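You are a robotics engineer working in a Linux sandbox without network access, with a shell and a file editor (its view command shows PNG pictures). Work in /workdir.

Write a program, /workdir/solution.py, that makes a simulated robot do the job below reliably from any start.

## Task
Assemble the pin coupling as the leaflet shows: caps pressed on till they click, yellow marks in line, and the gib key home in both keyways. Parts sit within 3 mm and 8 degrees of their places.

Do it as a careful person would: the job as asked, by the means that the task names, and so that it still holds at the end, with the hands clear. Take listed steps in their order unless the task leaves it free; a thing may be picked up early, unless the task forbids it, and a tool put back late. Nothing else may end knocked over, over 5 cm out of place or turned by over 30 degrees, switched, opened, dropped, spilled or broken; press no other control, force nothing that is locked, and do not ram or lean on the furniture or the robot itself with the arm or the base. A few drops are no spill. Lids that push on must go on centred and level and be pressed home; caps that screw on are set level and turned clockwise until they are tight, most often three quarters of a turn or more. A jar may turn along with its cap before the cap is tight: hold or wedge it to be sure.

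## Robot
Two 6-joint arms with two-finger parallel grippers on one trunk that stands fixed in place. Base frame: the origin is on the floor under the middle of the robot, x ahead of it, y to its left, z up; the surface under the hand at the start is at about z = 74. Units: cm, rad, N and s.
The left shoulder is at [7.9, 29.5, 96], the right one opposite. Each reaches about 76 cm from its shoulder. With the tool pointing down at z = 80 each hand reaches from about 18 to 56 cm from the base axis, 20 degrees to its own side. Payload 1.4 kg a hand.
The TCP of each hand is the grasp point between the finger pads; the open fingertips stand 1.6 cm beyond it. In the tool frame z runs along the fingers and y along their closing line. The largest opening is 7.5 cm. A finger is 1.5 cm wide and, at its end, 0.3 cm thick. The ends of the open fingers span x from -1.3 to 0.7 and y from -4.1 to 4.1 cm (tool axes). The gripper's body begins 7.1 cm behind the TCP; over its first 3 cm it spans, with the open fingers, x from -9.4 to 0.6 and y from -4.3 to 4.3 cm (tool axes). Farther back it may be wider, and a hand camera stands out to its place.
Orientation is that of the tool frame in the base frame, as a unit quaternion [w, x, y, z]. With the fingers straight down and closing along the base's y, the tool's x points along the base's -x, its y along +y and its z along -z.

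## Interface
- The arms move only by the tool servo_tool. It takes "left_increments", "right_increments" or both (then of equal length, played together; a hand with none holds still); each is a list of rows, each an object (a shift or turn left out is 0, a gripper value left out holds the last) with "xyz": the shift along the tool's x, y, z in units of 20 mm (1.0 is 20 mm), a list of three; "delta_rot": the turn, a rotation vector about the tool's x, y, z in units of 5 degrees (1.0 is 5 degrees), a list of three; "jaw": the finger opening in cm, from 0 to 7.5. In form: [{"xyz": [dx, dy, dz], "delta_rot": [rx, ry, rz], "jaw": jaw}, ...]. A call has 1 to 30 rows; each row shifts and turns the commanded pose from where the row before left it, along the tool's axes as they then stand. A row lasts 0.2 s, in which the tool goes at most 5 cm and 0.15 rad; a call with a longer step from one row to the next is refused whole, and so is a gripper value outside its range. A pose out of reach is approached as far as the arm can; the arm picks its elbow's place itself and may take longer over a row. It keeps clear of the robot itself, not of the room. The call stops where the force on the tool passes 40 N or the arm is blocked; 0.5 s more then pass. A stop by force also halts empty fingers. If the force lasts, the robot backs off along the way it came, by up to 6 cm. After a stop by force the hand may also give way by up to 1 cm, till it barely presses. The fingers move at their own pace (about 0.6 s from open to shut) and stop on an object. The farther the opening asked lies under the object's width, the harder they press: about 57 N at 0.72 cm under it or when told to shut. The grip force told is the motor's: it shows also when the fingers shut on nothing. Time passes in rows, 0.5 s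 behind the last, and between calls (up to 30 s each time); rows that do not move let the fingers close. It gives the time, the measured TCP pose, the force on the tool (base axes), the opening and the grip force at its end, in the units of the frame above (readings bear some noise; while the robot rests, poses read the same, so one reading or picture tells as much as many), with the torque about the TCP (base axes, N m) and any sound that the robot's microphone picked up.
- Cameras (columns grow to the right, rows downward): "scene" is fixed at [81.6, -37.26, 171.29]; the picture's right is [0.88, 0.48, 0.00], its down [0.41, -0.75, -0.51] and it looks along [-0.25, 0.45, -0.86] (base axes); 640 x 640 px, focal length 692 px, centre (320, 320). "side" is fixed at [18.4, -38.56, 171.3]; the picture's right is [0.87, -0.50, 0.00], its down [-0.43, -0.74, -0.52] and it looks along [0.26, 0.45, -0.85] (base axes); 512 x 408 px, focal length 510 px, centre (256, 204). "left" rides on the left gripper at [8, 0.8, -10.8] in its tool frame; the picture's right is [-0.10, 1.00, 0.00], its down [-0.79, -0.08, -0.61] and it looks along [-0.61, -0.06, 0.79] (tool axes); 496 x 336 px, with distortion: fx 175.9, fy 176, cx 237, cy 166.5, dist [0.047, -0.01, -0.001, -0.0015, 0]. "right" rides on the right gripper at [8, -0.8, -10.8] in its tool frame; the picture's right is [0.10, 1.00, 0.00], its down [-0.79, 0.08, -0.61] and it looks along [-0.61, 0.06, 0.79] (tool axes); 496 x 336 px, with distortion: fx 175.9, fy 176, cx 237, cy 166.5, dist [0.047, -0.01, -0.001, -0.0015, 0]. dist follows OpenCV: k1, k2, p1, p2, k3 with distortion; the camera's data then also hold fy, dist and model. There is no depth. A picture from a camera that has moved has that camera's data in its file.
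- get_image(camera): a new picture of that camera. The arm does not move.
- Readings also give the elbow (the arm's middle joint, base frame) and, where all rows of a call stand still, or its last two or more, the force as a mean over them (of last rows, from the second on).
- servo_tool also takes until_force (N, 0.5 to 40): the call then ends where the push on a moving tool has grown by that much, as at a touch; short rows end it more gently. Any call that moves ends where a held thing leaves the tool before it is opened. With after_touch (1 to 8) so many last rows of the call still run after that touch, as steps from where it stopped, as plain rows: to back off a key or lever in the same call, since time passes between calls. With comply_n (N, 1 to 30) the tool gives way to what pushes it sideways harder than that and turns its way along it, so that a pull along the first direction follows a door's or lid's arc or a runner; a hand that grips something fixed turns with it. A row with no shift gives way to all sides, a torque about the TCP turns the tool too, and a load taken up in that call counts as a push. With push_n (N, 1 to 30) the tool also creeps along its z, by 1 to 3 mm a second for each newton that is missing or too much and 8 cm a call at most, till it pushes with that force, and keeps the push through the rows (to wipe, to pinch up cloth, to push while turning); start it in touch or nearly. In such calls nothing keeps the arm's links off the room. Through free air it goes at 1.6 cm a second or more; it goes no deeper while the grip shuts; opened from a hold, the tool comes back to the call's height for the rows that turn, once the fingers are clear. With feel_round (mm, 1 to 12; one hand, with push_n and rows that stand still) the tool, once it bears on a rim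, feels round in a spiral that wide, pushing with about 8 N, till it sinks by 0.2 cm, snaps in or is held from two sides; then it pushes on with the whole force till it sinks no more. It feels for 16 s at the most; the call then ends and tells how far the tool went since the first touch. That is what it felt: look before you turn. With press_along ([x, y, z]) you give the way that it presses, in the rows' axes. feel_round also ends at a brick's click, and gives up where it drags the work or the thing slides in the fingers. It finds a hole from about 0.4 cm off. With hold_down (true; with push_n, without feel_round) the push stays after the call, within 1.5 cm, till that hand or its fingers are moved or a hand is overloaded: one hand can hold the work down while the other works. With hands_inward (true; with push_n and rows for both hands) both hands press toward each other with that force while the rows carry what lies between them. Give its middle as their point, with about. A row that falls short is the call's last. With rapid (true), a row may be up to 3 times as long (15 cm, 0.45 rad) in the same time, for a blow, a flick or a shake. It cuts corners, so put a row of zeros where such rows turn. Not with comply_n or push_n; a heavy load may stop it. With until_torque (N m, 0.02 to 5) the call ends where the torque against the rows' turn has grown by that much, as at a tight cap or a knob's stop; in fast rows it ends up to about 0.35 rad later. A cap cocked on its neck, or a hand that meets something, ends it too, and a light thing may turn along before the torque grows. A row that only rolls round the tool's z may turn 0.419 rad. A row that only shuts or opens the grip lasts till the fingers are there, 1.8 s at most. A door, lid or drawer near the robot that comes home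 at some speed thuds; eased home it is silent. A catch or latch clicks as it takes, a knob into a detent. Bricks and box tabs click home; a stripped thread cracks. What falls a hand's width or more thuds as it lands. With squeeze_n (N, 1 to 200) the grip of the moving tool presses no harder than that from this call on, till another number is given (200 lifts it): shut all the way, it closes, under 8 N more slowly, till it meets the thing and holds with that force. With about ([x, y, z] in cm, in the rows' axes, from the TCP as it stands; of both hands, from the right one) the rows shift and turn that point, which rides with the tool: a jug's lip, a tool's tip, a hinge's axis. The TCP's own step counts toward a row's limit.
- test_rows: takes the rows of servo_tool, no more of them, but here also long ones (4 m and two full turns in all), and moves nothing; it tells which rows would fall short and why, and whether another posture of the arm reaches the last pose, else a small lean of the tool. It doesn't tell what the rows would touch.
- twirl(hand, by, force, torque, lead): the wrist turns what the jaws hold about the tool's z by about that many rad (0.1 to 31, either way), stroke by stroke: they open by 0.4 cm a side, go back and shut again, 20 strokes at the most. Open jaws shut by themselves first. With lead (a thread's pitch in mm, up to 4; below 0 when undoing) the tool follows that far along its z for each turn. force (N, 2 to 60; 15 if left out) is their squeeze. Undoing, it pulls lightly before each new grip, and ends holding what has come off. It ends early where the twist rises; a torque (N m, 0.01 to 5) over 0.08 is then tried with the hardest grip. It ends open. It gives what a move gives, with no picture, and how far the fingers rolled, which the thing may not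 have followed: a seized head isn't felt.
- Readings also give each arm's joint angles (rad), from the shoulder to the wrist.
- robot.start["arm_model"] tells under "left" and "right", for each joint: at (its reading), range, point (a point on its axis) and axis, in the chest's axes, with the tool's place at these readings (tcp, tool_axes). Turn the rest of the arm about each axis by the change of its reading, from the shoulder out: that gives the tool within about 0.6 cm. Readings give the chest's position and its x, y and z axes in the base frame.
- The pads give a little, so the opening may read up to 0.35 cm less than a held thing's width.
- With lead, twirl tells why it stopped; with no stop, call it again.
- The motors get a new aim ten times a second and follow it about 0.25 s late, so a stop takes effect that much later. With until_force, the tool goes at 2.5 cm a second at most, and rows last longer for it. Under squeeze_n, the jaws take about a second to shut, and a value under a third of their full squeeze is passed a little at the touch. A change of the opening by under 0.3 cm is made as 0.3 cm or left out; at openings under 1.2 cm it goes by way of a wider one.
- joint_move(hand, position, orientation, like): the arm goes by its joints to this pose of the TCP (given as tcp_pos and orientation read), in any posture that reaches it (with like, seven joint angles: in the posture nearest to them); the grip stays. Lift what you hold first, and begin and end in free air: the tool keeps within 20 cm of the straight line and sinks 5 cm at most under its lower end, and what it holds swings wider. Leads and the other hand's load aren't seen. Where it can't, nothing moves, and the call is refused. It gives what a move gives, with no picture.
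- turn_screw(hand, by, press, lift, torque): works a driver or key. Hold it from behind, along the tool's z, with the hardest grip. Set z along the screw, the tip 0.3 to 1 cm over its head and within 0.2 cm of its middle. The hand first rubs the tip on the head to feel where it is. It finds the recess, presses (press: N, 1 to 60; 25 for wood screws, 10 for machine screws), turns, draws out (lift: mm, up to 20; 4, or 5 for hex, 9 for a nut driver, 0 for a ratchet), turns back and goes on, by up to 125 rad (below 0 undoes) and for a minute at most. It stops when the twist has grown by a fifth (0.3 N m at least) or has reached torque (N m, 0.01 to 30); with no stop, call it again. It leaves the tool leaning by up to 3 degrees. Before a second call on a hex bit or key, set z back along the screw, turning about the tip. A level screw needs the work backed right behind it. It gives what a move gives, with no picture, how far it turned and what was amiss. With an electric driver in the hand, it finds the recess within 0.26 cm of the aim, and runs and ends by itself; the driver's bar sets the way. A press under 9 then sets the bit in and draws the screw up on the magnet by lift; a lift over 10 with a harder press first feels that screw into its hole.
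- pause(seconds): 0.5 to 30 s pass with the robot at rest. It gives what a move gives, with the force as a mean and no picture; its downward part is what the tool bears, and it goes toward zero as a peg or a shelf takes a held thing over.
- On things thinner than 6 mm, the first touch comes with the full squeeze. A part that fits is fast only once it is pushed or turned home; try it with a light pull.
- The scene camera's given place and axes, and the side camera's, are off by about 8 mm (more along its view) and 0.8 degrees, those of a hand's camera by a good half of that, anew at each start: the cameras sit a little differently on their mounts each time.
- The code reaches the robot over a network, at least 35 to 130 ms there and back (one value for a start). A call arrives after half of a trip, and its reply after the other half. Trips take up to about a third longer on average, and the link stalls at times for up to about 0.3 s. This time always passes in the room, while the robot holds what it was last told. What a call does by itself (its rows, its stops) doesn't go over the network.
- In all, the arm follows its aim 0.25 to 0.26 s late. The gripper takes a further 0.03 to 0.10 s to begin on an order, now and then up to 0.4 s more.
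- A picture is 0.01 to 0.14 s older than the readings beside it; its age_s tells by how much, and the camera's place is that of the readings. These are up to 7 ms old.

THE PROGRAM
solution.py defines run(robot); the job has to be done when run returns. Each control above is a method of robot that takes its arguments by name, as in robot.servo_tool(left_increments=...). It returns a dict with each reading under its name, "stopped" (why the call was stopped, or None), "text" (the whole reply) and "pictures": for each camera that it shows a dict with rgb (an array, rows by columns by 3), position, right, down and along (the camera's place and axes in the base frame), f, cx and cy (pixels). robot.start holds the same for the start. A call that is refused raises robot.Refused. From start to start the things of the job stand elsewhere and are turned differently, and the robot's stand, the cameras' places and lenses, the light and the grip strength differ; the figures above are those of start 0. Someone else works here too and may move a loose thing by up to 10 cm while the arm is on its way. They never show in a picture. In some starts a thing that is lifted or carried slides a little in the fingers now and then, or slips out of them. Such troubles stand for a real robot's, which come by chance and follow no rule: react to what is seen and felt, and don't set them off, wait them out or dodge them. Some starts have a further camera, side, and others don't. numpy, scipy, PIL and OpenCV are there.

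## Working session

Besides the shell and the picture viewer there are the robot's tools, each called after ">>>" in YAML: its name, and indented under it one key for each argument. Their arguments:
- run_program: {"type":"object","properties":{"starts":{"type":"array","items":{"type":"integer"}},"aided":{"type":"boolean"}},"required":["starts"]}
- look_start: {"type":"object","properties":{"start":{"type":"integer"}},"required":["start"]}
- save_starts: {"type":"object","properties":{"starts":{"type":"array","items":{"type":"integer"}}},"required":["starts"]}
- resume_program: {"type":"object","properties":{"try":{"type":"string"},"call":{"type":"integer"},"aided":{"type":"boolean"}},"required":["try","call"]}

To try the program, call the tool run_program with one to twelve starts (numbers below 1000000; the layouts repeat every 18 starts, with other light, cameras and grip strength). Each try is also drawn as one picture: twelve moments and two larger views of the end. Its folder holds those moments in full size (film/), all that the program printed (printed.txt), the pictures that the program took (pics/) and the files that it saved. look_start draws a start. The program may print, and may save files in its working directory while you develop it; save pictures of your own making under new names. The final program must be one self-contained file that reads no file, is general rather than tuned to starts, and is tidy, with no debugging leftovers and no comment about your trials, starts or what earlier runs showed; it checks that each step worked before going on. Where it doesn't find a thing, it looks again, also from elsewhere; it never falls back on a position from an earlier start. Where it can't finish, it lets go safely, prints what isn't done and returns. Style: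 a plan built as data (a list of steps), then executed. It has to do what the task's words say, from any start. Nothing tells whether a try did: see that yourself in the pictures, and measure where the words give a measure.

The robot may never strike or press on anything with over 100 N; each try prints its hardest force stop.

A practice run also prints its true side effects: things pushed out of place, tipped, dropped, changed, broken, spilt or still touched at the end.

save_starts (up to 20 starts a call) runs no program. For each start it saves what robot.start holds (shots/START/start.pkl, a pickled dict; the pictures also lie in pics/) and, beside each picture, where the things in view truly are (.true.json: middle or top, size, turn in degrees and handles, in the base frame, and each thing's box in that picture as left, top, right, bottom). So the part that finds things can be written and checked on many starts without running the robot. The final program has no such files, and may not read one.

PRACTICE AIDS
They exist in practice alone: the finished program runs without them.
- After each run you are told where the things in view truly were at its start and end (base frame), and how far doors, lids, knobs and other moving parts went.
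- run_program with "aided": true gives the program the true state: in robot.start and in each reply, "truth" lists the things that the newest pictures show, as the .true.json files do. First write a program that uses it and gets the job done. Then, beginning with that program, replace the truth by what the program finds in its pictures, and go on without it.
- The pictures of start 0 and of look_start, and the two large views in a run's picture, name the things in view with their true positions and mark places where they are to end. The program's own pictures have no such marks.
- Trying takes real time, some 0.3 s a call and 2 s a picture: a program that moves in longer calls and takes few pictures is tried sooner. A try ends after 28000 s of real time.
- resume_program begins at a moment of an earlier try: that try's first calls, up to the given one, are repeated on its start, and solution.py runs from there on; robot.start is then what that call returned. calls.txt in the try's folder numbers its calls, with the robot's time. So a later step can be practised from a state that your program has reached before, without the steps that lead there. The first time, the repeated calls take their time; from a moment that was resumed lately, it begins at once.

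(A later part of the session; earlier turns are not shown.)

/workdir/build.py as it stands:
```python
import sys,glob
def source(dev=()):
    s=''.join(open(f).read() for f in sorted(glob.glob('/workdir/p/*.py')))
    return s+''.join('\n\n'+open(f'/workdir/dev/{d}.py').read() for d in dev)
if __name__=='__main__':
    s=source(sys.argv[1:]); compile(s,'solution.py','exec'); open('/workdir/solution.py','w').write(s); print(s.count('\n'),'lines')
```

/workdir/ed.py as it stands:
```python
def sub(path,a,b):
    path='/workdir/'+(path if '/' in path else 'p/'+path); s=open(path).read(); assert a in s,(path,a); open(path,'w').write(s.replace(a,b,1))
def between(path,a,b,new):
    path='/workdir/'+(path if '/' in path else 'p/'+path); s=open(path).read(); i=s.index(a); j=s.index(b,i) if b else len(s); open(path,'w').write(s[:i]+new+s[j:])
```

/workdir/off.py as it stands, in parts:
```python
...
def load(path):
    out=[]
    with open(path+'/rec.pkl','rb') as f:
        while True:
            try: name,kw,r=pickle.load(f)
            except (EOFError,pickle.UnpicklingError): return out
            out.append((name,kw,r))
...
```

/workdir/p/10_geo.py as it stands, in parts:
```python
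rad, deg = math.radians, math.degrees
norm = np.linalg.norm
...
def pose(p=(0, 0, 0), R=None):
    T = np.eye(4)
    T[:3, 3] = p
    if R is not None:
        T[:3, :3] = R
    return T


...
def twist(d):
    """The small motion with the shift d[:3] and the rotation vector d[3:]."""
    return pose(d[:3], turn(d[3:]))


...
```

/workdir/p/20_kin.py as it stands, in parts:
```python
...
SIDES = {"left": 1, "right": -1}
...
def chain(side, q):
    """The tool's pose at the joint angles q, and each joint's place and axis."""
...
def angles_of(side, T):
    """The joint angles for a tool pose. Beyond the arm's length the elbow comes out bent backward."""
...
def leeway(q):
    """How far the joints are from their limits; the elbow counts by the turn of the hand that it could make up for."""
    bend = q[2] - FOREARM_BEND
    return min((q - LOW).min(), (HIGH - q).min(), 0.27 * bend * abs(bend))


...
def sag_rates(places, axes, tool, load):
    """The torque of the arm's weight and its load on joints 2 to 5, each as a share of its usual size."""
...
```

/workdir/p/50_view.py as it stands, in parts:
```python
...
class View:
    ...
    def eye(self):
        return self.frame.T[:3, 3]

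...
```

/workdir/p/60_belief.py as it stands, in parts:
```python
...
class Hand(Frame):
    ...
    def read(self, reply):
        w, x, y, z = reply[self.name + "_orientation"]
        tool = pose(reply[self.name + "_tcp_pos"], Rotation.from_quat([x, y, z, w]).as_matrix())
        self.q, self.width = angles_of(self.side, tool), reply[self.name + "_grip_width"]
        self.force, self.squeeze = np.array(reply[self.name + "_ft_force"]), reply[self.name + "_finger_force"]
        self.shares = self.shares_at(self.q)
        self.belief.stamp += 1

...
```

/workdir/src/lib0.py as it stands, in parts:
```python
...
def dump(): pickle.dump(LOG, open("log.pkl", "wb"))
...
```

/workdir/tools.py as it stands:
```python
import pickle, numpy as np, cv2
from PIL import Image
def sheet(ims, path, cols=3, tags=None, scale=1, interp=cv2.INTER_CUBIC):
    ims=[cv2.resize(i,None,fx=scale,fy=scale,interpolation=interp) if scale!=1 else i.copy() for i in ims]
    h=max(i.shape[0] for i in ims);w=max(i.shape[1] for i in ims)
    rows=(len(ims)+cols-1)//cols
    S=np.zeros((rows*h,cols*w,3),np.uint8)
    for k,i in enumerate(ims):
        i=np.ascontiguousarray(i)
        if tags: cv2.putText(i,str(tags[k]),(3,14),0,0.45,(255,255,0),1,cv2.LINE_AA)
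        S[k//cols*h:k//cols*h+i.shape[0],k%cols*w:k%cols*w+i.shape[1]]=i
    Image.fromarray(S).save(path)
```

```bash
cd /workdir; cat > t49.py <<'E'
"joint-space response of the arm to commands"
exec(open('/workdir/off.py').read())
import glob,os
def qof(r,n):
    w,x,y,z=r[n+'_orientation']; T=pose(r[n+'_tcp_pos'],Rotation.from_quat([x,y,z,w]).as_matrix()); return T,angles_of(SIDES[n],T)
def table(p):
    rec=load(p); out=[]; prev=rec[0][2]
    for i,(name,kw,r) in enumerate(rec):
        if name!='servo_tool' or 'refused' in r: continue
        for n in SIDES:
            if n+'_increments' in kw:
                T,q0=qof(prev,n); qs=[q0]
                for row in kw[n+'_increments']:
                    T=T@twist(np.r_[np.array(row.get('xyz',[0,0,0]))*2,np.radians(np.array(row.get('delta_rot',[0,0,0]))*5)]); qs.append(angles_of(SIDES[n],T))
                out.append(dict(i=i,n=n,qs=np.array(qs),got=qof(r,n)[1],stopped=bool(r['stopped']),opts={k:v for k,v in kw.items() if 'incr' not in k},text=r['text'],jaw=any('jaw' in x for x in kw[n+'_increments']),F=r[n+'_ft_force'],clock=r['clock']))
        prev=r
    return out
if __name__=='__main__':
    pickle.dump({p[-2:]:table(p) for p in sorted(glob.glob('runs/011_start*'))},open('v/moves.pkl','wb'))
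E
python3 t49.py; cat > t50.py <<'E'
import pickle,numpy as np
np.set_printoptions(precision=2,suppress=True,linewidth=200)
D=pickle.load(open('v/moves.pkl','rb'))
def state(s,qs,w):
    for d in np.diff(qs,axis=0): s=np.clip(s+d/w,-1,1)
    return s
for uf in (0,1):
  for w in (0.02,0.1,0.4):
    X=[];E=[]
    for run,ms in D.items():
        st={'left':np.zeros(6),'right':np.zeros(6)}; ok={'left':0,'right':0}
        for m in ms:
            s=state(st[m['n']],m['qs'],np.radians(w)); good=not m['stopped'] and 'push_n' not in m['opts']
            if good and ok[m['n']] and 1e-4<abs(m['qs'][-1]-m['qs'][0]).max()<0.06 and ('until_force' in m['opts'])==uf:
                X.append(np.c_[s,st[m['n']],np.degrees(m['qs'][-1]-m['qs'][0])]); E.append(np.degrees(m['got']-m['qs'][-1]))
            st[m['n']]=s; ok[m['n']]=good
    X,E=np.array(X),np.array(E); print('until_force',uf,'w',w,len(E),'rms',E.std(0))
    C=[np.linalg.lstsq(X[:,j],E[:,j],rcond=None)[0] for j in range(6)]
    print('   now',np.array(C)[:,0],'before',np.array(C)[:,1],'gain',np.array(C)[:,2],'res',np.array([(E[:,j]-X[:,j]@C[j]).std() for j in range(6)]))
E
python3 t50.py
```

```text
until_force 0 w 0.02 554 rms [0.09 0.3  0.48 0.54 0.26 0.21]
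   now [-0.01 -0.13 -0.02 -0.15 -0.04 -0.07] before [0.01 0.18 0.14 0.27 0.04 0.08] gain [-0.02 -0.06 -0.03  0.   -0.42 -0.19] res [0.09 0.24 0.46 0.48 0.2  0.15]
until_force 0 w 0.1 554 rms [0.09 0.3  0.48 0.54 0.26 0.21]
   now [-0.01 -0.15 -0.03 -0.15 -0.05 -0.11] before [0.01 0.19 0.14 0.28 0.07 0.12] gain [-0.02 -0.04 -0.02  0.   -0.4  -0.13] res [0.09 0.24 0.46 0.48 0.2  0.14]
until_force 0 w 0.4 554 rms [0.09 0.3  0.48 0.54 0.26 0.21]
   now [-0.03 -0.22 -0.04 -0.14 -0.12 -0.22] before [0.02 0.24 0.17 0.29 0.13 0.25] gain [-0.01 -0.01 -0.01  0.   -0.36 -0.07] res [0.09 0.24 0.45 0.48 0.2  0.14]
until_force 1 w 0.02 1114 rms [0.08 0.23 0.36 0.4  0.18 0.16]
   now [-0.03 -0.09 -0.1  -0.16 -0.02 -0.06] before [0.02 0.13 0.09 0.19 0.03 0.05] gain [ 0.   -0.02 -0.   -0.06 -0.22 -0.12] res [0.08 0.2  0.34 0.34 0.17 0.12]
until_force 1 w 0.1 1114 rms [0.08 0.23 0.36 0.4  0.18 0.16]
   now [-0.03 -0.13 -0.1  -0.19 -0.06 -0.1 ] before [0.03 0.15 0.09 0.21 0.08 0.09] gain [ 0.   -0.01  0.   -0.05 -0.19 -0.07] res [0.08 0.19 0.35 0.33 0.16 0.11]
until_force 1 w 0.4 1114 rms [0.08 0.23 0.36 0.4  0.18 0.16]
   now [-0.01 -0.25 -0.12 -0.26 -0.23 -0.23] before [0.03 0.26 0.1  0.27 0.25 0.26] gain [-0.05  0.02  0.01 -0.04 -0.11 -0.  ] res [0.08 0.18 0.35 0.33 0.15 0.1 ]
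```

```bash
cd /workdir; python3 - <<'E'
from ed import *
sub('./t49.py',"F=r[n+'_ft_force'],","w0=np.r_[prev[n+'_ft_force'],prev[n+'_ft_torque']],w1=np.r_[r[n+'_ft_force'],r[n+'_ft_torque']],")
E
python3 t49.py; cat > t51.py <<'E'
exec(open('/workdir/off.py').read())
D=pickle.load(open('v/moves.pkl','rb'))
def jac(side,q):
    T,p,a=chain(side,q); return np.r_[np.cross(a,T[:3,3]-p).T,a.T]
def tau(side,q,w):
    J=jac(side,q); return J[:3].T@w[:3]/100+J[3:].T@w[3:]
R=[]
for run,ms in D.items():
    ok={'left':0,'right':0}
    for m in ms:
        good=not m['stopped'] and 'push_n' not in m['opts']; s=SIDES[m['n']]; qs=m['qs']
        if good and 1e-4<abs(qs[-1]-qs[0]).max()<0.08:
            R.append(dict(run=run,side=s,E=np.degrees(m['got']-qs[-1]),t0=tau(s,qs[0],m['w0']),t1=tau(s,m['got'],m['w1']),d=np.degrees(np.diff(qs,axis=0)),J=jac(s,qs[-1])[:3]*rad(1)*10,q=qs[-1],uf='until_force' in m['opts']))
pickle.dump(R,open('v/small.pkl','wb'))
E=np.array([r['E'] for r in R]); t0=np.array([r['t0'] for r in R]); t1=np.array([r['t1'] for r in R]); J=np.array([r['J'] for r in R]); dq=np.array([r['d'].sum(0) for r in R])
cart=lambda e:np.einsum('nij,nj->ni',J,e)
print(len(E),'cart rms',cart(E).std(0),'90%',np.percentile(norm(cart(E),axis=1),[50,90,99]))
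K=np.array([np.linalg.lstsq((t0-t1)[:,j:j+1],E[:,j],rcond=None)[0][0] for j in range(6)])
print('identity: deg per Nm',K,'res',(E-(t0-t1)*K).std(0),'cart',cart(E-(t0-t1)*K).std(0)); print('tau sd',t1.std(0),'mean',t1.mean(0))
for j in range(6):
    last=np.array([r['d'][:,j].sum() for r in R]); print(j,[ (round(float(np.mean(t1[m,j])),2),round(float(np.std(t1[m,j])),2)) for lo,hi in((-9,-1),(-1,-.4),(-.4,-.1),(-.1,.1),(.1,.4),(.4,1),(1,9)) for m in [(last>lo)&(last<hi)] if m.sum()>5])
E
python3 t51.py
```

```text
2210 cart rms [1.26 0.94 3.65] 90% [ 1.61  7.31 13.57]
identity: deg per Nm [-0.03 -0.11 -0.13  0.15 -0.36 -0.19] res [0.09 0.26 0.44 0.69 0.23 0.17] cart [1.82 1.22 2.24]
tau sd [0.37 1.07 0.89 0.6  0.15 0.07] mean [-0.01  0.06  0.18  0.14 -0.01 -0.  ]
0 [(0.1, 0.18), (0.07, 0.39), (0.1, 0.39), (-0.03, 0.37), (-0.09, 0.31), (-0.12, 0.34), (0.1, 0.39)]
1 [(0.37, 1.25), (0.1, 1.34), (0.25, 1.09), (-0.0, 0.76), (-0.11, 0.9), (-0.08, 1.13), (-0.07, 0.77)]
2 [(0.63, 0.92), (0.43, 0.98), (0.39, 0.83), (0.25, 0.77), (0.01, 0.65), (-0.11, 0.69), (-0.25, 0.82)]
3 [(0.01, 0.5), (0.11, 0.55), (0.13, 0.59), (0.31, 0.66), (0.21, 0.73), (0.29, 0.7), (0.27, 0.63)]
4 [(0.04, 0.29), (0.05, 0.15), (-0.02, 0.13), (-0.01, 0.14), (0.01, 0.12), (-0.05, 0.18), (-0.1, 0.24)]
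5 [(0.03, 0.1), (0.03, 0.1), (0.01, 0.07), (0.0, 0.07), (-0.02, 0.07), (-0.02, 0.06), (-0.02, 0.07)]
```

```bash
cd /workdir; python3 - <<'E'
from ed import *
sub('./t51.py',"if good and 1e-4","okp=ok[m['n']]>1; ok[m['n']]=(ok[m['n']]+1)*good\n        if good and okp and not m['jaw'] and 1e-4")
sub('./t51.py',"for j in range(6):\n    last","""for run in D:
  for side in(1,-1):
    m=np.array([r['run']==run and r['side']==side for r in R])
    if m.sum()>25: print(run,side,m.sum(),'cart',cart(E)[m].std(0),'E',E[m].std(0),'K',np.array([np.linalg.lstsq((t0-t1)[m,j:j+1],E[m,j],rcond=None)[0][0] for j in range(6)]),'corr',np.array([np.corrcoef((t0-t1)[m,j],E[m,j])[0,1] for j in range(6)]))
for j in range(0):
    last""")
E
python3 t51.py
```

```text
1554 cart rms [1.34 0.91 2.32] 90% [ 1.42  4.12 10.59]
identity: deg per Nm [-0.01 -0.11 -0.03  0.05 -0.1  -0.13] res [0.08 0.27 0.43 0.48 0.18 0.15] cart [1.29 0.89 2.08]
tau sd [0.33 1.01 0.89 0.59 0.14 0.07] mean [-0.01  0.18  0.19  0.1  -0.01 -0.  ]
54 1 99 cart [0.83 0.63 1.97] E [0.09 0.26 0.39 0.37 0.1  0.15] K [ 0.   -0.18  0.   -0.02  0.04 -0.96] corr [-0.01 -0.48 -0.01 -0.03  0.05 -0.35]
54 -1 27 cart [2.93 1.06 4.64] E [0.08 0.39 0.47 0.6  0.23 0.15] K [-0.01 -0.02 -0.05  0.13  0.09  0.01] corr [-0.09  0.05 -0.2   0.34  0.14 -0.01]
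55 1 59 cart [1.22 1.08 2.27] E [0.09 0.22 0.5  0.51 0.24 0.19] K [ 0.02 -0.05 -0.14  0.11 -0.35 -0.51] corr [ 0.09 -0.17 -0.31  0.15 -0.25 -0.27]
57 1 38 cart [1.79 1.   2.34] E [0.09 0.3  0.46 0.61 0.19 0.15] K [ 0.01 -0.21  0.18 -0.35 -0.4  -0.38] corr [ 0.12 -0.73  0.45 -0.46 -0.49 -0.28]
57 -1 123 cart [1.34 0.85 2.18] E [0.1  0.31 0.45 0.43 0.16 0.16] K [ 0.01 -0.14  0.05 -0.03  0.04  0.07] corr [ 0.02 -0.38  0.13 -0.05  0.04  0.06]
58 -1 108 cart [0.8  0.63 1.8 ] E [0.08 0.24 0.35 0.38 0.12 0.15] K [-0.03 -0.11  0.01 -0.05  0.1  -0.12] corr [-0.16 -0.37  0.03 -0.11  0.13 -0.08]
59 1 26 cart [0.64 0.71 1.67] E [0.1  0.21 0.28 0.3  0.19 0.14] K [-0.04 -0.11 -0.09  0.18  0.24 -0.12] corr [-0.09 -0.41 -0.29  0.37  0.2   0.05]
59 -1 60 cart [0.82 0.78 1.69] E [0.1  0.22 0.24 0.26 0.11 0.16] K [ 0.01 -0.16 -0.08  0.06 -0.02 -0.11] corr [ 0.02 -0.45 -0.3   0.17 -0.03 -0.04]
60 1 69 cart [1.18 0.73 2.15] E [0.08 0.24 0.32 0.42 0.14 0.14] K [-0.06 -0.09 -0.03  0.08  0.33 -0.56] corr [-0.33 -0.3  -0.11  0.19  0.32 -0.39]
60 -1 79 cart [1.9  0.92 3.52] E [0.06 0.31 0.46 0.49 0.18 0.13] K [ 0.   -0.07 -0.04  0.13 -0.07 -0.18] corr [ 0.   -0.18 -0.12  0.31 -0.1  -0.23]
61 -1 93 cart [1.21 0.81 2.53] E [0.07 0.27 0.33 0.43 0.13 0.15] K [-0.02 -0.14 -0.06  0.08  0.02 -0.53] corr [-0.13 -0.49 -0.18  0.14  0.03 -0.26]
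62 -1 98 cart [0.76 0.63 1.39] E [0.07 0.2  0.23 0.3  0.1  0.16] K [-0.06 -0.16 -0.07  0.1   0.02 -1.04] corr [-0.26 -0.47 -0.24  0.21  0.   -0.36]
64 1 81 cart [1.03 0.64 2.15] E [0.08 0.34 0.67 0.5  0.12 0.16] K [-0.   -0.09 -0.05 -0.02  0.08 -0.  ] corr [-0.02 -0.18 -0.08 -0.03  0.1   0.  ]
64 -1 97 cart [1.23 1.32 2.73] E [0.09 0.39 0.68 0.67 0.32 0.17] K [-0.02 -0.11 -0.06  0.13 -0.74  0.2 ] corr [-0.1  -0.26 -0.1   0.19 -0.41  0.16]
66 1 100 cart [1.08 0.82 1.85] E [0.08 0.27 0.37 0.49 0.12 0.15] K [-0.01 -0.07 -0.08  0.1  -0.01  0.11] corr [-0.04 -0.17 -0.22  0.14 -0.01  0.05]
66 -1 43 cart [1.78 0.8  2.88] E [0.09 0.29 0.32 0.5  0.25 0.15] K [ 0.05 -0.12  0.   -0.   -0.81  0.09] corr [ 0.2  -0.43  0.01  0.03 -0.43  0.06]
68 1 51 cart [1.11 0.8  1.88] E [0.08 0.23 0.38 0.36 0.19 0.15] K [-0.02 -0.03 -0.04  0.09 -0.22 -0.12] corr [-0.08 -0.11 -0.15  0.26 -0.17 -0.08]
68 -1 88 cart [1.24 0.87 2.25] E [0.08 0.29 0.44 0.42 0.19 0.12] K [-0.01 -0.2   0.07 -0.03 -0.32 -0.25] corr [-0.06 -0.51  0.14 -0.04 -0.27 -0.18]
69 1 70 cart [2.29 1.81 2.49] E [0.06 0.28 0.45 0.78 0.18 0.13] K [ 0.   -0.02 -0.06  0.01 -0.02 -0.35] corr [-0.01 -0.07 -0.17  0.04  0.   -0.25]
69 -1 103 cart [1.47 0.82 2.3 ] E [0.08 0.28 0.41 0.5  0.2  0.15] K [-0.01 -0.11 -0.09  0.1  -0.07 -0.06] corr [-0.05 -0.34 -0.25  0.15 -0.05 -0.04]
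```

```bash
cd /workdir; cat > t52.py <<'E'
exec(open('/workdir/off.py').read())
D=pickle.load(open('v/moves.pkl','rb'))
run,a,b=sys.argv[1],int(sys.argv[2]),int(sys.argv[3])
for m in D[run]:
    if a<=m['i']<=b:
        qs=m['qs']; print(m['i'],m['n'][0],len(qs)-1,'cmd',np.degrees(qs[-1]-qs[0]),'last',np.degrees(qs[-1]-qs[-2])[1:4],'E',np.degrees(m['got']-qs[-1]),'F',m['w1'][:3],round(m['clock'],1))
E
python3 t52.py 57 167 176; python3 t52.py 62 293 302; python3 - <<'E'
import pickle
D=pickle.load(open('/workdir/v/moves.pkl','rb'))
print([m['text'] for m in D['57'] if m['i']==173][0][:1500])
E
```

```text
167 l 2 cmd [ 0.66  1.4  -0.37 -0.99 -0.43 -0.42] last [ 0.71 -0.21 -0.48] E [-0.   -0.32  0.57 -0.02  0.26  0.32] F [-0.4 -0.8 -0.2] 187.7
169 l 7 cmd [-0.37  3.36 -0.5  -2.87  0.11  0.11] last [ 0.47  0.1  -0.57] E [ 0.06  0.66 -1.21  0.81 -0.09 -0.05] F [-5.9  0.4  1.4] 189.8
171 l 2 cmd [-0.14 -0.23  0.78 -0.55  0.05  0.06] last [ 0.14  0.02 -0.16] E [-0.01  0.07  0.36 -0.43  0.   -0.05] F [1.  0.1 0.2] 190.9
173 l 2 cmd [ 0.25  0.03 -0.59  0.56 -0.02 -0.02] last [-0.24 -0.04  0.28] E [ 0.03  0.04 -0.33 -0.21  0.02 -0.02] F [ 3.1 -1.5 -0.6] 192.0
175 l 2 cmd [ 0.03 -0.57  1.64 -1.05 -0.02 -0.02] last [ 0.21  0.03 -0.24] E [ 0.03  0.36 -0.42  0.92 -0.02 -0.02] F [-4.3  0.9  0.1] 193.2
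293 r 2 cmd [ 0.2   0.96  1.06 -2.01 -0.07 -0.16] last [ 0.49  0.5  -0.99] E [-0.05  0.13  0.06  0.06  0.06  0.12] F [-3.1 -4.8  0.9] 354.4
295 r 3 cmd [ 0.16  0.86  0.13 -0.98 -0.07 -0.15] last [ 0.33  0.27 -0.6 ] E [-0.01 -0.05  0.08 -0.2   0.07  0.16] F [-3.5 -4.3  0.2] 355.9
297 r 2 cmd [ 0.16  0.02  0.69 -0.69 -0.06 -0.13] last [ 0.27  0.19 -0.46] E [ 0.05  0.02  0.16 -0.01 -0.02  0.15] F [0.9 2.1 0.4] 357.0
299 r 2 cmd [-0.03  0.19 -0.75  0.56  0.01  0.02] last [-0.14 -0.1   0.24] E [-0.02 -0.16 -0.06 -0.36  0.03 -0.04] F [-2.9 -4.5  0.4] 358.1
301 r 2 cmd [-0.02 -0.59  1.76 -1.17  0.01  0.02] last [ 0.22  0.15 -0.38] E [ 0.05  0.36 -0.28  0.76 -0.02 -0.01] F [-0.1  0.1  0. ] 359.3
clock: 192.0
left_tcp_pos: [68.5, 21.0, 76.71]
left_orientation: [0.363, 0.114, 0.923, -0.051]
left_ft_force: [3.1, -1.5, -0.6]
left_ft_torque: [0.04, -0.03, 0.04]
left_grip_width: 2.44
left_finger_force: 0.0
left_joint angles: [0.124, 1.18, 0.0, 0.984, 0.23, 1.477, -0.086]
left_elbow: [32.2, 26.72, 106.01]
right_tcp_pos: [48.78, -8.6, 85.01]
right_orientation: [0.219, 0.142, 0.965, -0.021]
right_ft_force: [0.7, -0.3, -1.3]
right_ft_torque: [0.01, -0.03, 0.0]
right_grip_width: 2.37
right_finger_force: 0.1
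right_joint angles: [0.504, 0.689, 0.0, 1.422, 0.695, 1.866, 0.749]
right_elbow: [22.4, -20.89, 116.4]
left joints allow a turn about the tool's z of: [1.92, -2.094]
chest position: [-0.01, -0.02, 96.0]
chest axes: [[1.0, 0.0, 0.0], [0.0, 1.0, 0.0], [0.0, 0.0, 1.0]]
```

```bash
cd /workdir; python3 - <<'E'
from ed import *
sub('./t49.py',"out.append(dict(i=i,","out.append(dict(rows=np.array([np.r_[np.array(row.get('xyz',[0,0,0]))*2,np.radians(np.array(row.get('delta_rot',[0,0,0]))*5)] for row in kw[n+'_increments']]),width=prev[n+'_grip_width'],ff=prev[n+'_finger_force'],i=i,")
E
python3 t49.py; cat > t53.py <<'E'
exec(open('/workdir/off.py').read())
from scipy.optimize import least_squares
D=pickle.load(open('v/moves.pkl','rb'))
def jac(side,q):
    T,p,a=chain(side,q); return np.cross(a,T[:3,3]-p).T*10
def sagr(side,q):
    T,p,a=chain(side,q); return np.r_[0,sag_rates(p,a,T,0),0]
M=[]
for run,ms in D.items():
    ok={'left':0,'right':0}
    for m in ms:
        good=not m['stopped'] and 'push_n' not in m['opts']; s=SIDES[m['n']]; qs=m['qs']
        use=good and ok[m['n']]>1 and not m['jaw'] and 1e-4<abs(qs[-1]-qs[0]).max()<0.08 and min(leeway(qs[0]),leeway(qs[-1]))>0.02; ok[m['n']]=(ok[m['n']]+1)*good
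        m.update(run=run,use=use,s=s,J=jac(s,qs[-1]))
        if use:
            m['g0']=sagr(s,qs[0]); m['g1']=sagr(s,qs[-1])
            def end(q):
                T=chain(s,q)[0]
                for r in m['rows']: T=T@twist(r)
                return angles_of(s,T)-q
            e0=end(qs[0]); m['S']=np.array([(end(qs[0]+0.005*np.eye(6)[j])-e0)/0.005 for j in range(6)]).T
        M.append(m)
U=[m for m in M if m['use']]
def resid(x,cut=0.0):
    f,k=np.radians(x[:6]),np.radians(np.r_[0,x[6:10],0]); st={}; out=[]
    for m in M:
        l0=l=st.get((m['run'],m['s']),np.zeros(6)); qs=m['qs']
        if cut and len(qs)>2: qs=np.vstack([qs[0],(1-cut)*qs[1:-1]+cut*(qs[:-2]+qs[2:])/2,qs[-1]])
        for d in np.diff(qs,axis=0)[-8:]: l=np.clip(l+d,-f,f)
        if m['use']:
            E=m['S']@(l0-k*m['g0'])+k*(m['g1']-m['g0'])+l0-l
            out.append(m['got']-m['qs'][-1]-E)
        st[m['run'],m['s']]=l
    return np.array(out)
J=np.array([m['J'] for m in U]); cart=lambda e:np.einsum('nij,nj->ni',J,e)
def show(t,e): print(t,'joint',np.degrees(e.std(0)),'cart',cart(e).std(0),'mean',cart(e).mean(0),'pct',np.percentile(norm(cart(e),axis=1),[50,75,90,99]))
if __name__=='__main__':
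  show('none',resid(np.zeros(10)))
  for cut in (0,0.6):
    r=least_squares(lambda x:(lambda e:np.r_[cart(e).ravel(),2*np.degrees(e).ravel()])(resid(x,cut)),np.r_[[.2]*6,[.3]*4],loss='soft_l1',diff_step=0.03,max_nfev=8)
    print(r.x); show(cut,resid(r.x,cut))
E
time python3 t53.py
```

```text
none joint [0.08 0.28 0.41 0.47 0.18 0.15] cart [1.35 0.91 2.32] mean [-0.12 -0.01 -0.54] pct [ 1.42  2.45  4.1  10.66]
[0.03 0.22 0.06 0.23 0.19 0.2  0.17 0.27 0.46 5.22]
0 joint [0.08 0.23 0.39 0.41 0.15 0.11] cart [1.21 0.8  1.74] mean [-0.11 -0.01 -0.19] pct [ 1.1   1.71  2.64 10.05]
[0.03 0.2  0.06 0.21 0.2  0.2  0.26 0.57 0.27 4.87]
0.6 joint [0.08 0.22 0.39 0.41 0.15 0.11] cart [1.21 0.8  1.7 ] mean [-0.12 -0.01 -0.23] pct [ 1.12  1.68  2.51 10.04]
real	0m21.131s
user	0m22.546s
sys	0m0.090s
```

```bash
cd /workdir; cat > t54.py <<'E'
exec(open('/workdir/t53.py').read().split("if __name__")[0])
x=np.array([0.03,0.21,0.06,0.22,0.2,0.2,0,0,0,0]); e=resid(x,0.3); c=cart(e); n=norm(c,axis=1)
import collections
print('tails',collections.Counter((len(m['qs'])>3,'until_force' in m['opts'],m['ff']>20,m['qs'][-1][2]<m['qs'][0][2]) for m,k in zip(U,n) if k>4))
print('all',collections.Counter((len(m['qs'])>3,'until_force' in m['opts'],m['ff']>20,m['qs'][-1][2]<m['qs'][0][2]) for m,k in zip(U,n)))
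for m,k,cc in list(zip(U,n,c))[::1]:
    if k>5 and m['run'] in('58','62','66'): print(m['run'],m['i'],len(m['qs']),cc,m['w0'][:3],m['w1'][:3],m['ff'])
M0=M
for run in D:
  for s in (1,-1):
    M=[m for m in M0 if m['run']==run and m['s']==s]; U=[m for m in M if m['use']]
    if len(U)<45: continue
    J=np.array([m['J'] for m in U])
    r=least_squares(lambda x:(lambda e:np.r_[cart(e).ravel(),4*np.degrees(e).ravel()])(resid(np.r_[x,0,0,0,0],.3)),[.2]*6,loss='cauchy',diff_step=0.03,max_nfev=8)
    P=lambda x:np.percentile(norm(cart(resid(x,.3)),axis=1),[50,85])
    print(run,s,len(U),r.x,P(np.zeros(10)),P(x),P(np.r_[r.x,0,0,0,0]))
E
python3 t54.py
```

```text
tails Counter({(True, False, False, np.True_): 33, (True, False, True, np.True_): 17, (False, True, True, np.False_): 5, (False, True, True, np.True_): 3, (False, False, False, np.True_): 2, (True, True, False, np.True_): 2, (True, True, False, np.False_): 2, (False, False, True, np.True_): 2, (True, False, True, np.False_): 1})
all Counter({(False, True, True, np.False_): 405, (False, True, False, np.False_): 214, (True, True, False, np.False_): 210, (False, True, True, np.True_): 200, (True, False, True, np.True_): 158, (False, True, False, np.True_): 119, (True, False, False, np.True_): 58, (False, False, False, np.True_): 47, (True, True, False, np.True_): 46, (False, False, True, np.True_): 24, (True, True, True, np.False_): 20, (False, False, False, np.False_): 19, (True, False, True, np.False_): 17, (False, False, True, np.False_): 10})
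58 578 5 [-1.74 -1.3  -5.16] [-2.5 -0.1  0.7] [ 0.3  0.  -1.2] 0.2
58 607 5 [-0.13  0.6  -5.13] [ 1.  -0.6  0.1] [ 0.2  0.1 -1.7] 0.0
62 816 5 [-3.09  2.2  -4.26] [-1.6 -0.1  0.9] [-0.5  0.  -8.2] 59.4
66 64 4 [-6.14  3.36 -4.95] [-0.4 -0.1 -2.2] [ 2.  -0.9 -2. ] 49.9
66 639 5 [-3.21  1.12 -8.91] [-0.6  0.2  0.1] [ 0.6 -1.  -1.3] 0.1
66 686 5 [ -3.59  -2.43 -10.27] [2.2 1.4 0. ] [ 0.2 -0.5 -2.7] 0.1
66 717 5 [-1.22  1.42 -5.43] [0.  0.2 0.8] [ 0.8 -0.8 -1.6] 0.0
66 771 5 [-4.58 -2.6  -7.25] [2.2 1.2 0.2] [ 3.5  2.1 -0.5] 0.1
66 784 5 [-8.55  0.25 -6.16] [-3.3 -1.2  3.1] [ 0.2 -0.7 -7.3] 50.1
54 1 99 [-1.49  0.22  0.08  0.21  0.11  0.19] [1.23 3.11] [0.96 1.74] [1.01 1.64]
55 1 59 [0.04 0.22 0.11 0.24 0.31 0.31] [1.41 3.17] [1.14 2.82] [1.16 2.38]
57 -1 123 [0.03 0.2  0.07 0.22 0.14 0.17] [1.44 2.98] [1.23 2.29] [1.28 2.29]
58 -1 108 [0.02 0.18 0.07 0.21 0.12 0.19] [1.36 2.79] [1.01 2.04] [1.08 2.07]
59 -1 60 [ 0.03  0.2  -2.2   0.14  0.05  0.15] [1.33 2.73] [1.07 1.68] [1.14 2.15]
60 1 69 [0.03 0.24 0.04 0.26 0.18 0.17] [1.57 3.7 ] [1.09 2.2 ] [0.99 2.  ]
60 -1 79 [ 0.02  0.22 -2.2   0.22  0.07  0.14] [1.41 4.47] [0.99 1.84] [0.98 1.88]
61 -1 93 [0.03 0.21 0.06 0.2  0.28 0.3 ] [1.61 3.52] [1.09 2.08] [1.06 2.01]
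62 -1 98 [ 0.02  0.19 -1.42  0.17  0.24  0.28] [1.03 1.88] [0.81 1.21] [0.87 1.39]
64 1 76 [0.03 0.24 0.07 0.3  0.19 0.15] [1.23 2.92] [1.05 2.38] [1.   2.42]
64 -1 96 [0.03 0.19 0.1  0.27 0.31 0.26] [1.87 4.16] [1.3  2.38] [1.22 2.21]
66 1 100 [-0.52  0.22 -1.15  0.14  0.23  0.25] [1.34 2.6 ] [1.1  1.85] [1.05 1.89]
68 1 51 [0.04 0.2  0.09 0.22 0.15 0.23] [1.43 2.97] [1.1  1.84] [1.07 1.94]
68 -1 88 [0.04 0.2  0.05 0.2  0.2  0.13] [1.58 3.57] [1.11 2.16] [1.1  2.22]
69 1 70 [0.02 0.2  0.1  0.33 0.54 0.16] [1.55 3.41] [1.17 2.91] [1.2  2.92]
69 -1 103 [0.02 0.19 0.08 0.26 0.3  0.21] [1.61 3.11] [1.21 2.21] [1.18 2.13]
```

```bash
cd /workdir; wc -l p/*.py; cat p/00_head.py p/10_geo.py p/20_kin.py
```

```text
    18 p/00_head.py
    92 p/10_geo.py
    73 p/20_kin.py
   183 p/30_shape.py
   185 p/40_parts.py
   233 p/50_view.py
   215 p/60_belief.py
   128 p/70_scene.py
   232 p/72_search.py
   127 p/74_room.py
   214 p/76_grips.py
   144 p/80_motion.py
   155 p/84_lookout.py
   278 p/88_work.py
    55 p/90_plan.py
  2332 total
"""Assembles the pin coupling in the leaflet's order.

One Kalman filter holds the poses of all things and cameras and the arms' own errors. It is fed by
fitting the things' outlines to the pictures. Each part is gripped, lined up over its seat by sight,
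pushed home and looked at again before the next step. Lengths are in cm, angles in rad.
"""
import math
from dataclasses import dataclass, replace
from functools import cached_property, lru_cache
from itertools import chain as chained, islice, product

import cv2
import numpy as np
from scipy.linalg import block_diag
from scipy.spatial import ConvexHull
from scipy.spatial.distance import cdist
from scipy.spatial.transform import Rotation

rad, deg = math.radians, math.degrees
norm = np.linalg.norm
X, Y, Z = np.eye(3)


# ---------------------------------------------------------------- poses (4 x 4, cm)

def turn(v):
    return cv2.Rodrigues(np.array(v, float))[0]


def turn_of(R):
    return Rotation.from_matrix(R).as_rotvec()


def pose(p=(0, 0, 0), R=None):
    T = np.eye(4)
    T[:3, 3] = p
    if R is not None:
        T[:3, :3] = R
    return T


def spun(angle):
    return pose(R=turn(angle * Z))


def inv(T):
    return pose(-T[:3, :3].T @ T[:3, 3], T[:3, :3].T)


def carry(T, points):
    return np.asarray(points, float) @ T[:3, :3].T + T[:3, 3]


def twist(d):
    """The small motion with the shift d[:3] and the rotation vector d[3:]."""
    return pose(d[:3], turn(d[3:]))


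def twist_of(T):
    return np.r_[T[:3, 3], turn_of(T[:3, :3])]


def shifted(T, by):
    return pose(T[:3, 3] + by, T[:3, :3])


def unit(v):
    return v / np.maximum(norm(v, axis=-1, keepdims=True), 1e-9)


def wrap(a):
    return (a + math.pi) % (2 * math.pi) - math.pi


def adjoint(T):
    """Takes a twist in the frame T to the same twist in T's parent frame."""
    A = np.zeros((6, 6))
    A[:3, :3] = A[3:, 3:] = T[:3, :3]
    A[:3, 3:] = np.cross(T[:3, 3], T[:3, :3].T).T
    return A


def ramp(x, low, high):
    return np.clip((x - low) / (high - low), 0, 1)


def angle_between(a, b):
    return math.atan2(norm(np.cross(a, b)), a @ b)


def azimuth(v):
    return math.atan2(v[1], v[0])


def spread_of(*sigmas):
    """A covariance of twists, from three deviations in cm and three in degrees."""
    return np.diag(np.r_[sigmas[:3], np.radians(sigmas[3:])] ** 2)


def spread_in(T, spread):
    """The covariance of a twist in the frame T, as one in T's parent frame."""
    return adjoint(T) @ spread @ adjoint(T).T


@lru_cache(maxsize=300)
def disc(radius, step):
    """The points of a square grid that lie in a circle."""
    g = np.arange(-int(radius / step), int(radius / step) + 1) * step
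    points = np.stack(np.meshgrid(g, g), -1).reshape(-1, 2)
    return points[norm(points, axis=1) <= radius + 1e-9]


# ---------------------------------------------------------------- the arms' geometry

SIDES = {"left": 1, "right": -1}
LINKS = (((6, 0, 96), Z, 0), ((2, 0, 0), Y, 0), ((0, 0, 26.4), Y, -math.pi / 2),
         ((24.5, 0, 6), Y, -math.pi / 2), ((0, 0, -7.4), X, 0), ((0, 0, 0), Z, 0))
UPPER_ARM, FOREARM, FOREARM_BEND = 26.4, math.hypot(24.5, 6), math.atan2(6, 24.5)
WRIST_TO_TCP = np.array([4.4, 0, 16.63])
LOW = np.array([-2.58, -1.53, -3.0, -1.53, -1.53, -2.05])
HIGH = np.array([2.58, 2.05, 3.05, 1.53, 1.53, 2.05])
DOWN = np.diag([-1.0, 1.0, -1.0])


def root_of(side):
    return np.array([6.0, 30.0 * side, 96.0])


def chain(side, q):
    """The tool's pose at the joint angles q, and each joint's place and axis."""
    p, R, places, axes = 30.0 * side * Y, np.eye(3), [], []
    for (link, axis, zero), angle in zip(LINKS, q):
        p = p + R @ link
        R = R @ turn(axis * (angle + zero))
        places.append(p)
        axes.append(R @ axis)
    return pose(p + R @ DOWN @ WRIST_TO_TCP, R @ DOWN), np.array(places), np.array(axes)


def angles_of(side, T):
    """The joint angles for a tool pose. Beyond the arm's length the elbow comes out bent backward."""
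    wrist = T[:3, 3] - T[:3, :3] @ WRIST_TO_TCP - root_of(side)
    swing = azimuth(wrist)
    M = turn(-swing * Z) @ T[:3, :3] @ DOWN
    pitch = math.atan2(M[0, 2], M[2, 2])
    u, v = math.hypot(*wrist[:2]) - 2 + 7.4 * math.sin(pitch), wrist[2] + 7.4 * math.cos(pitch)
    c = (u * u + v * v - UPPER_ARM ** 2 - FOREARM ** 2) / (2 * UPPER_ARM * FOREARM)
    bend = math.acos(max(c, -1)) if c <= 1 else -math.acosh(c)
    shoulder = math.atan2(u, v) - math.atan2(FOREARM * math.sin(bend), UPPER_ARM + FOREARM * math.cos(bend))
    elbow = bend + FOREARM_BEND
    return np.array([swing, shoulder, elbow, pitch - shoulder - elbow + math.pi,
                     -math.asin(np.clip(M[1, 2], -1, 1)), math.atan2(M[1, 0], M[1, 1])])


def leeway(q):
    """How far the joints are from their limits; the elbow counts by the turn of the hand that it could make up for."""
    bend = q[2] - FOREARM_BEND
    return min((q - LOW).min(), (HIGH - q).min(), 0.27 * bend * abs(bend))


def attitude(heading, tilt):
    """The fingers point down and, by tilt, toward the heading; they close on a level line across it."""
    return turn(heading * Z) @ turn(-tilt * Y) @ DOWN


def tilt_of(T):
    return math.atan2(-T[2, 0], -T[2, 2])


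def sag_rates(places, axes, tool, load):
    """The torque of the arm's weight and its load on joints 2 to 5, each as a share of its usual size."""
    masses = np.array([1.2, 1.0, 0.45, 0.4, 0.7, load])
    centres = np.array([places[1:3].mean(0), places[2:4].mean(0), places[3:5].mean(0),
                        places[4], carry(tool, (-4.4, 0, -9.6)), tool[:3, 3]])
    torques = [0.098 * masses[j - 1:] @ np.cross(centres[j - 1:] - places[j], -Z) @ axes[j] for j in range(1, 5)]
    return np.array(torques) / (8, 5, 1, 1)


def mount_of(side):
    """The hand camera's nominal pose in the tool frame."""
    along = unit(np.array([-0.609, -0.060 * side, 0.791]))
    right = unit(np.cross(along, Z))
    return pose((8, 0.8 * side, -10.8), np.c_[right, np.cross(along, right), along])
```

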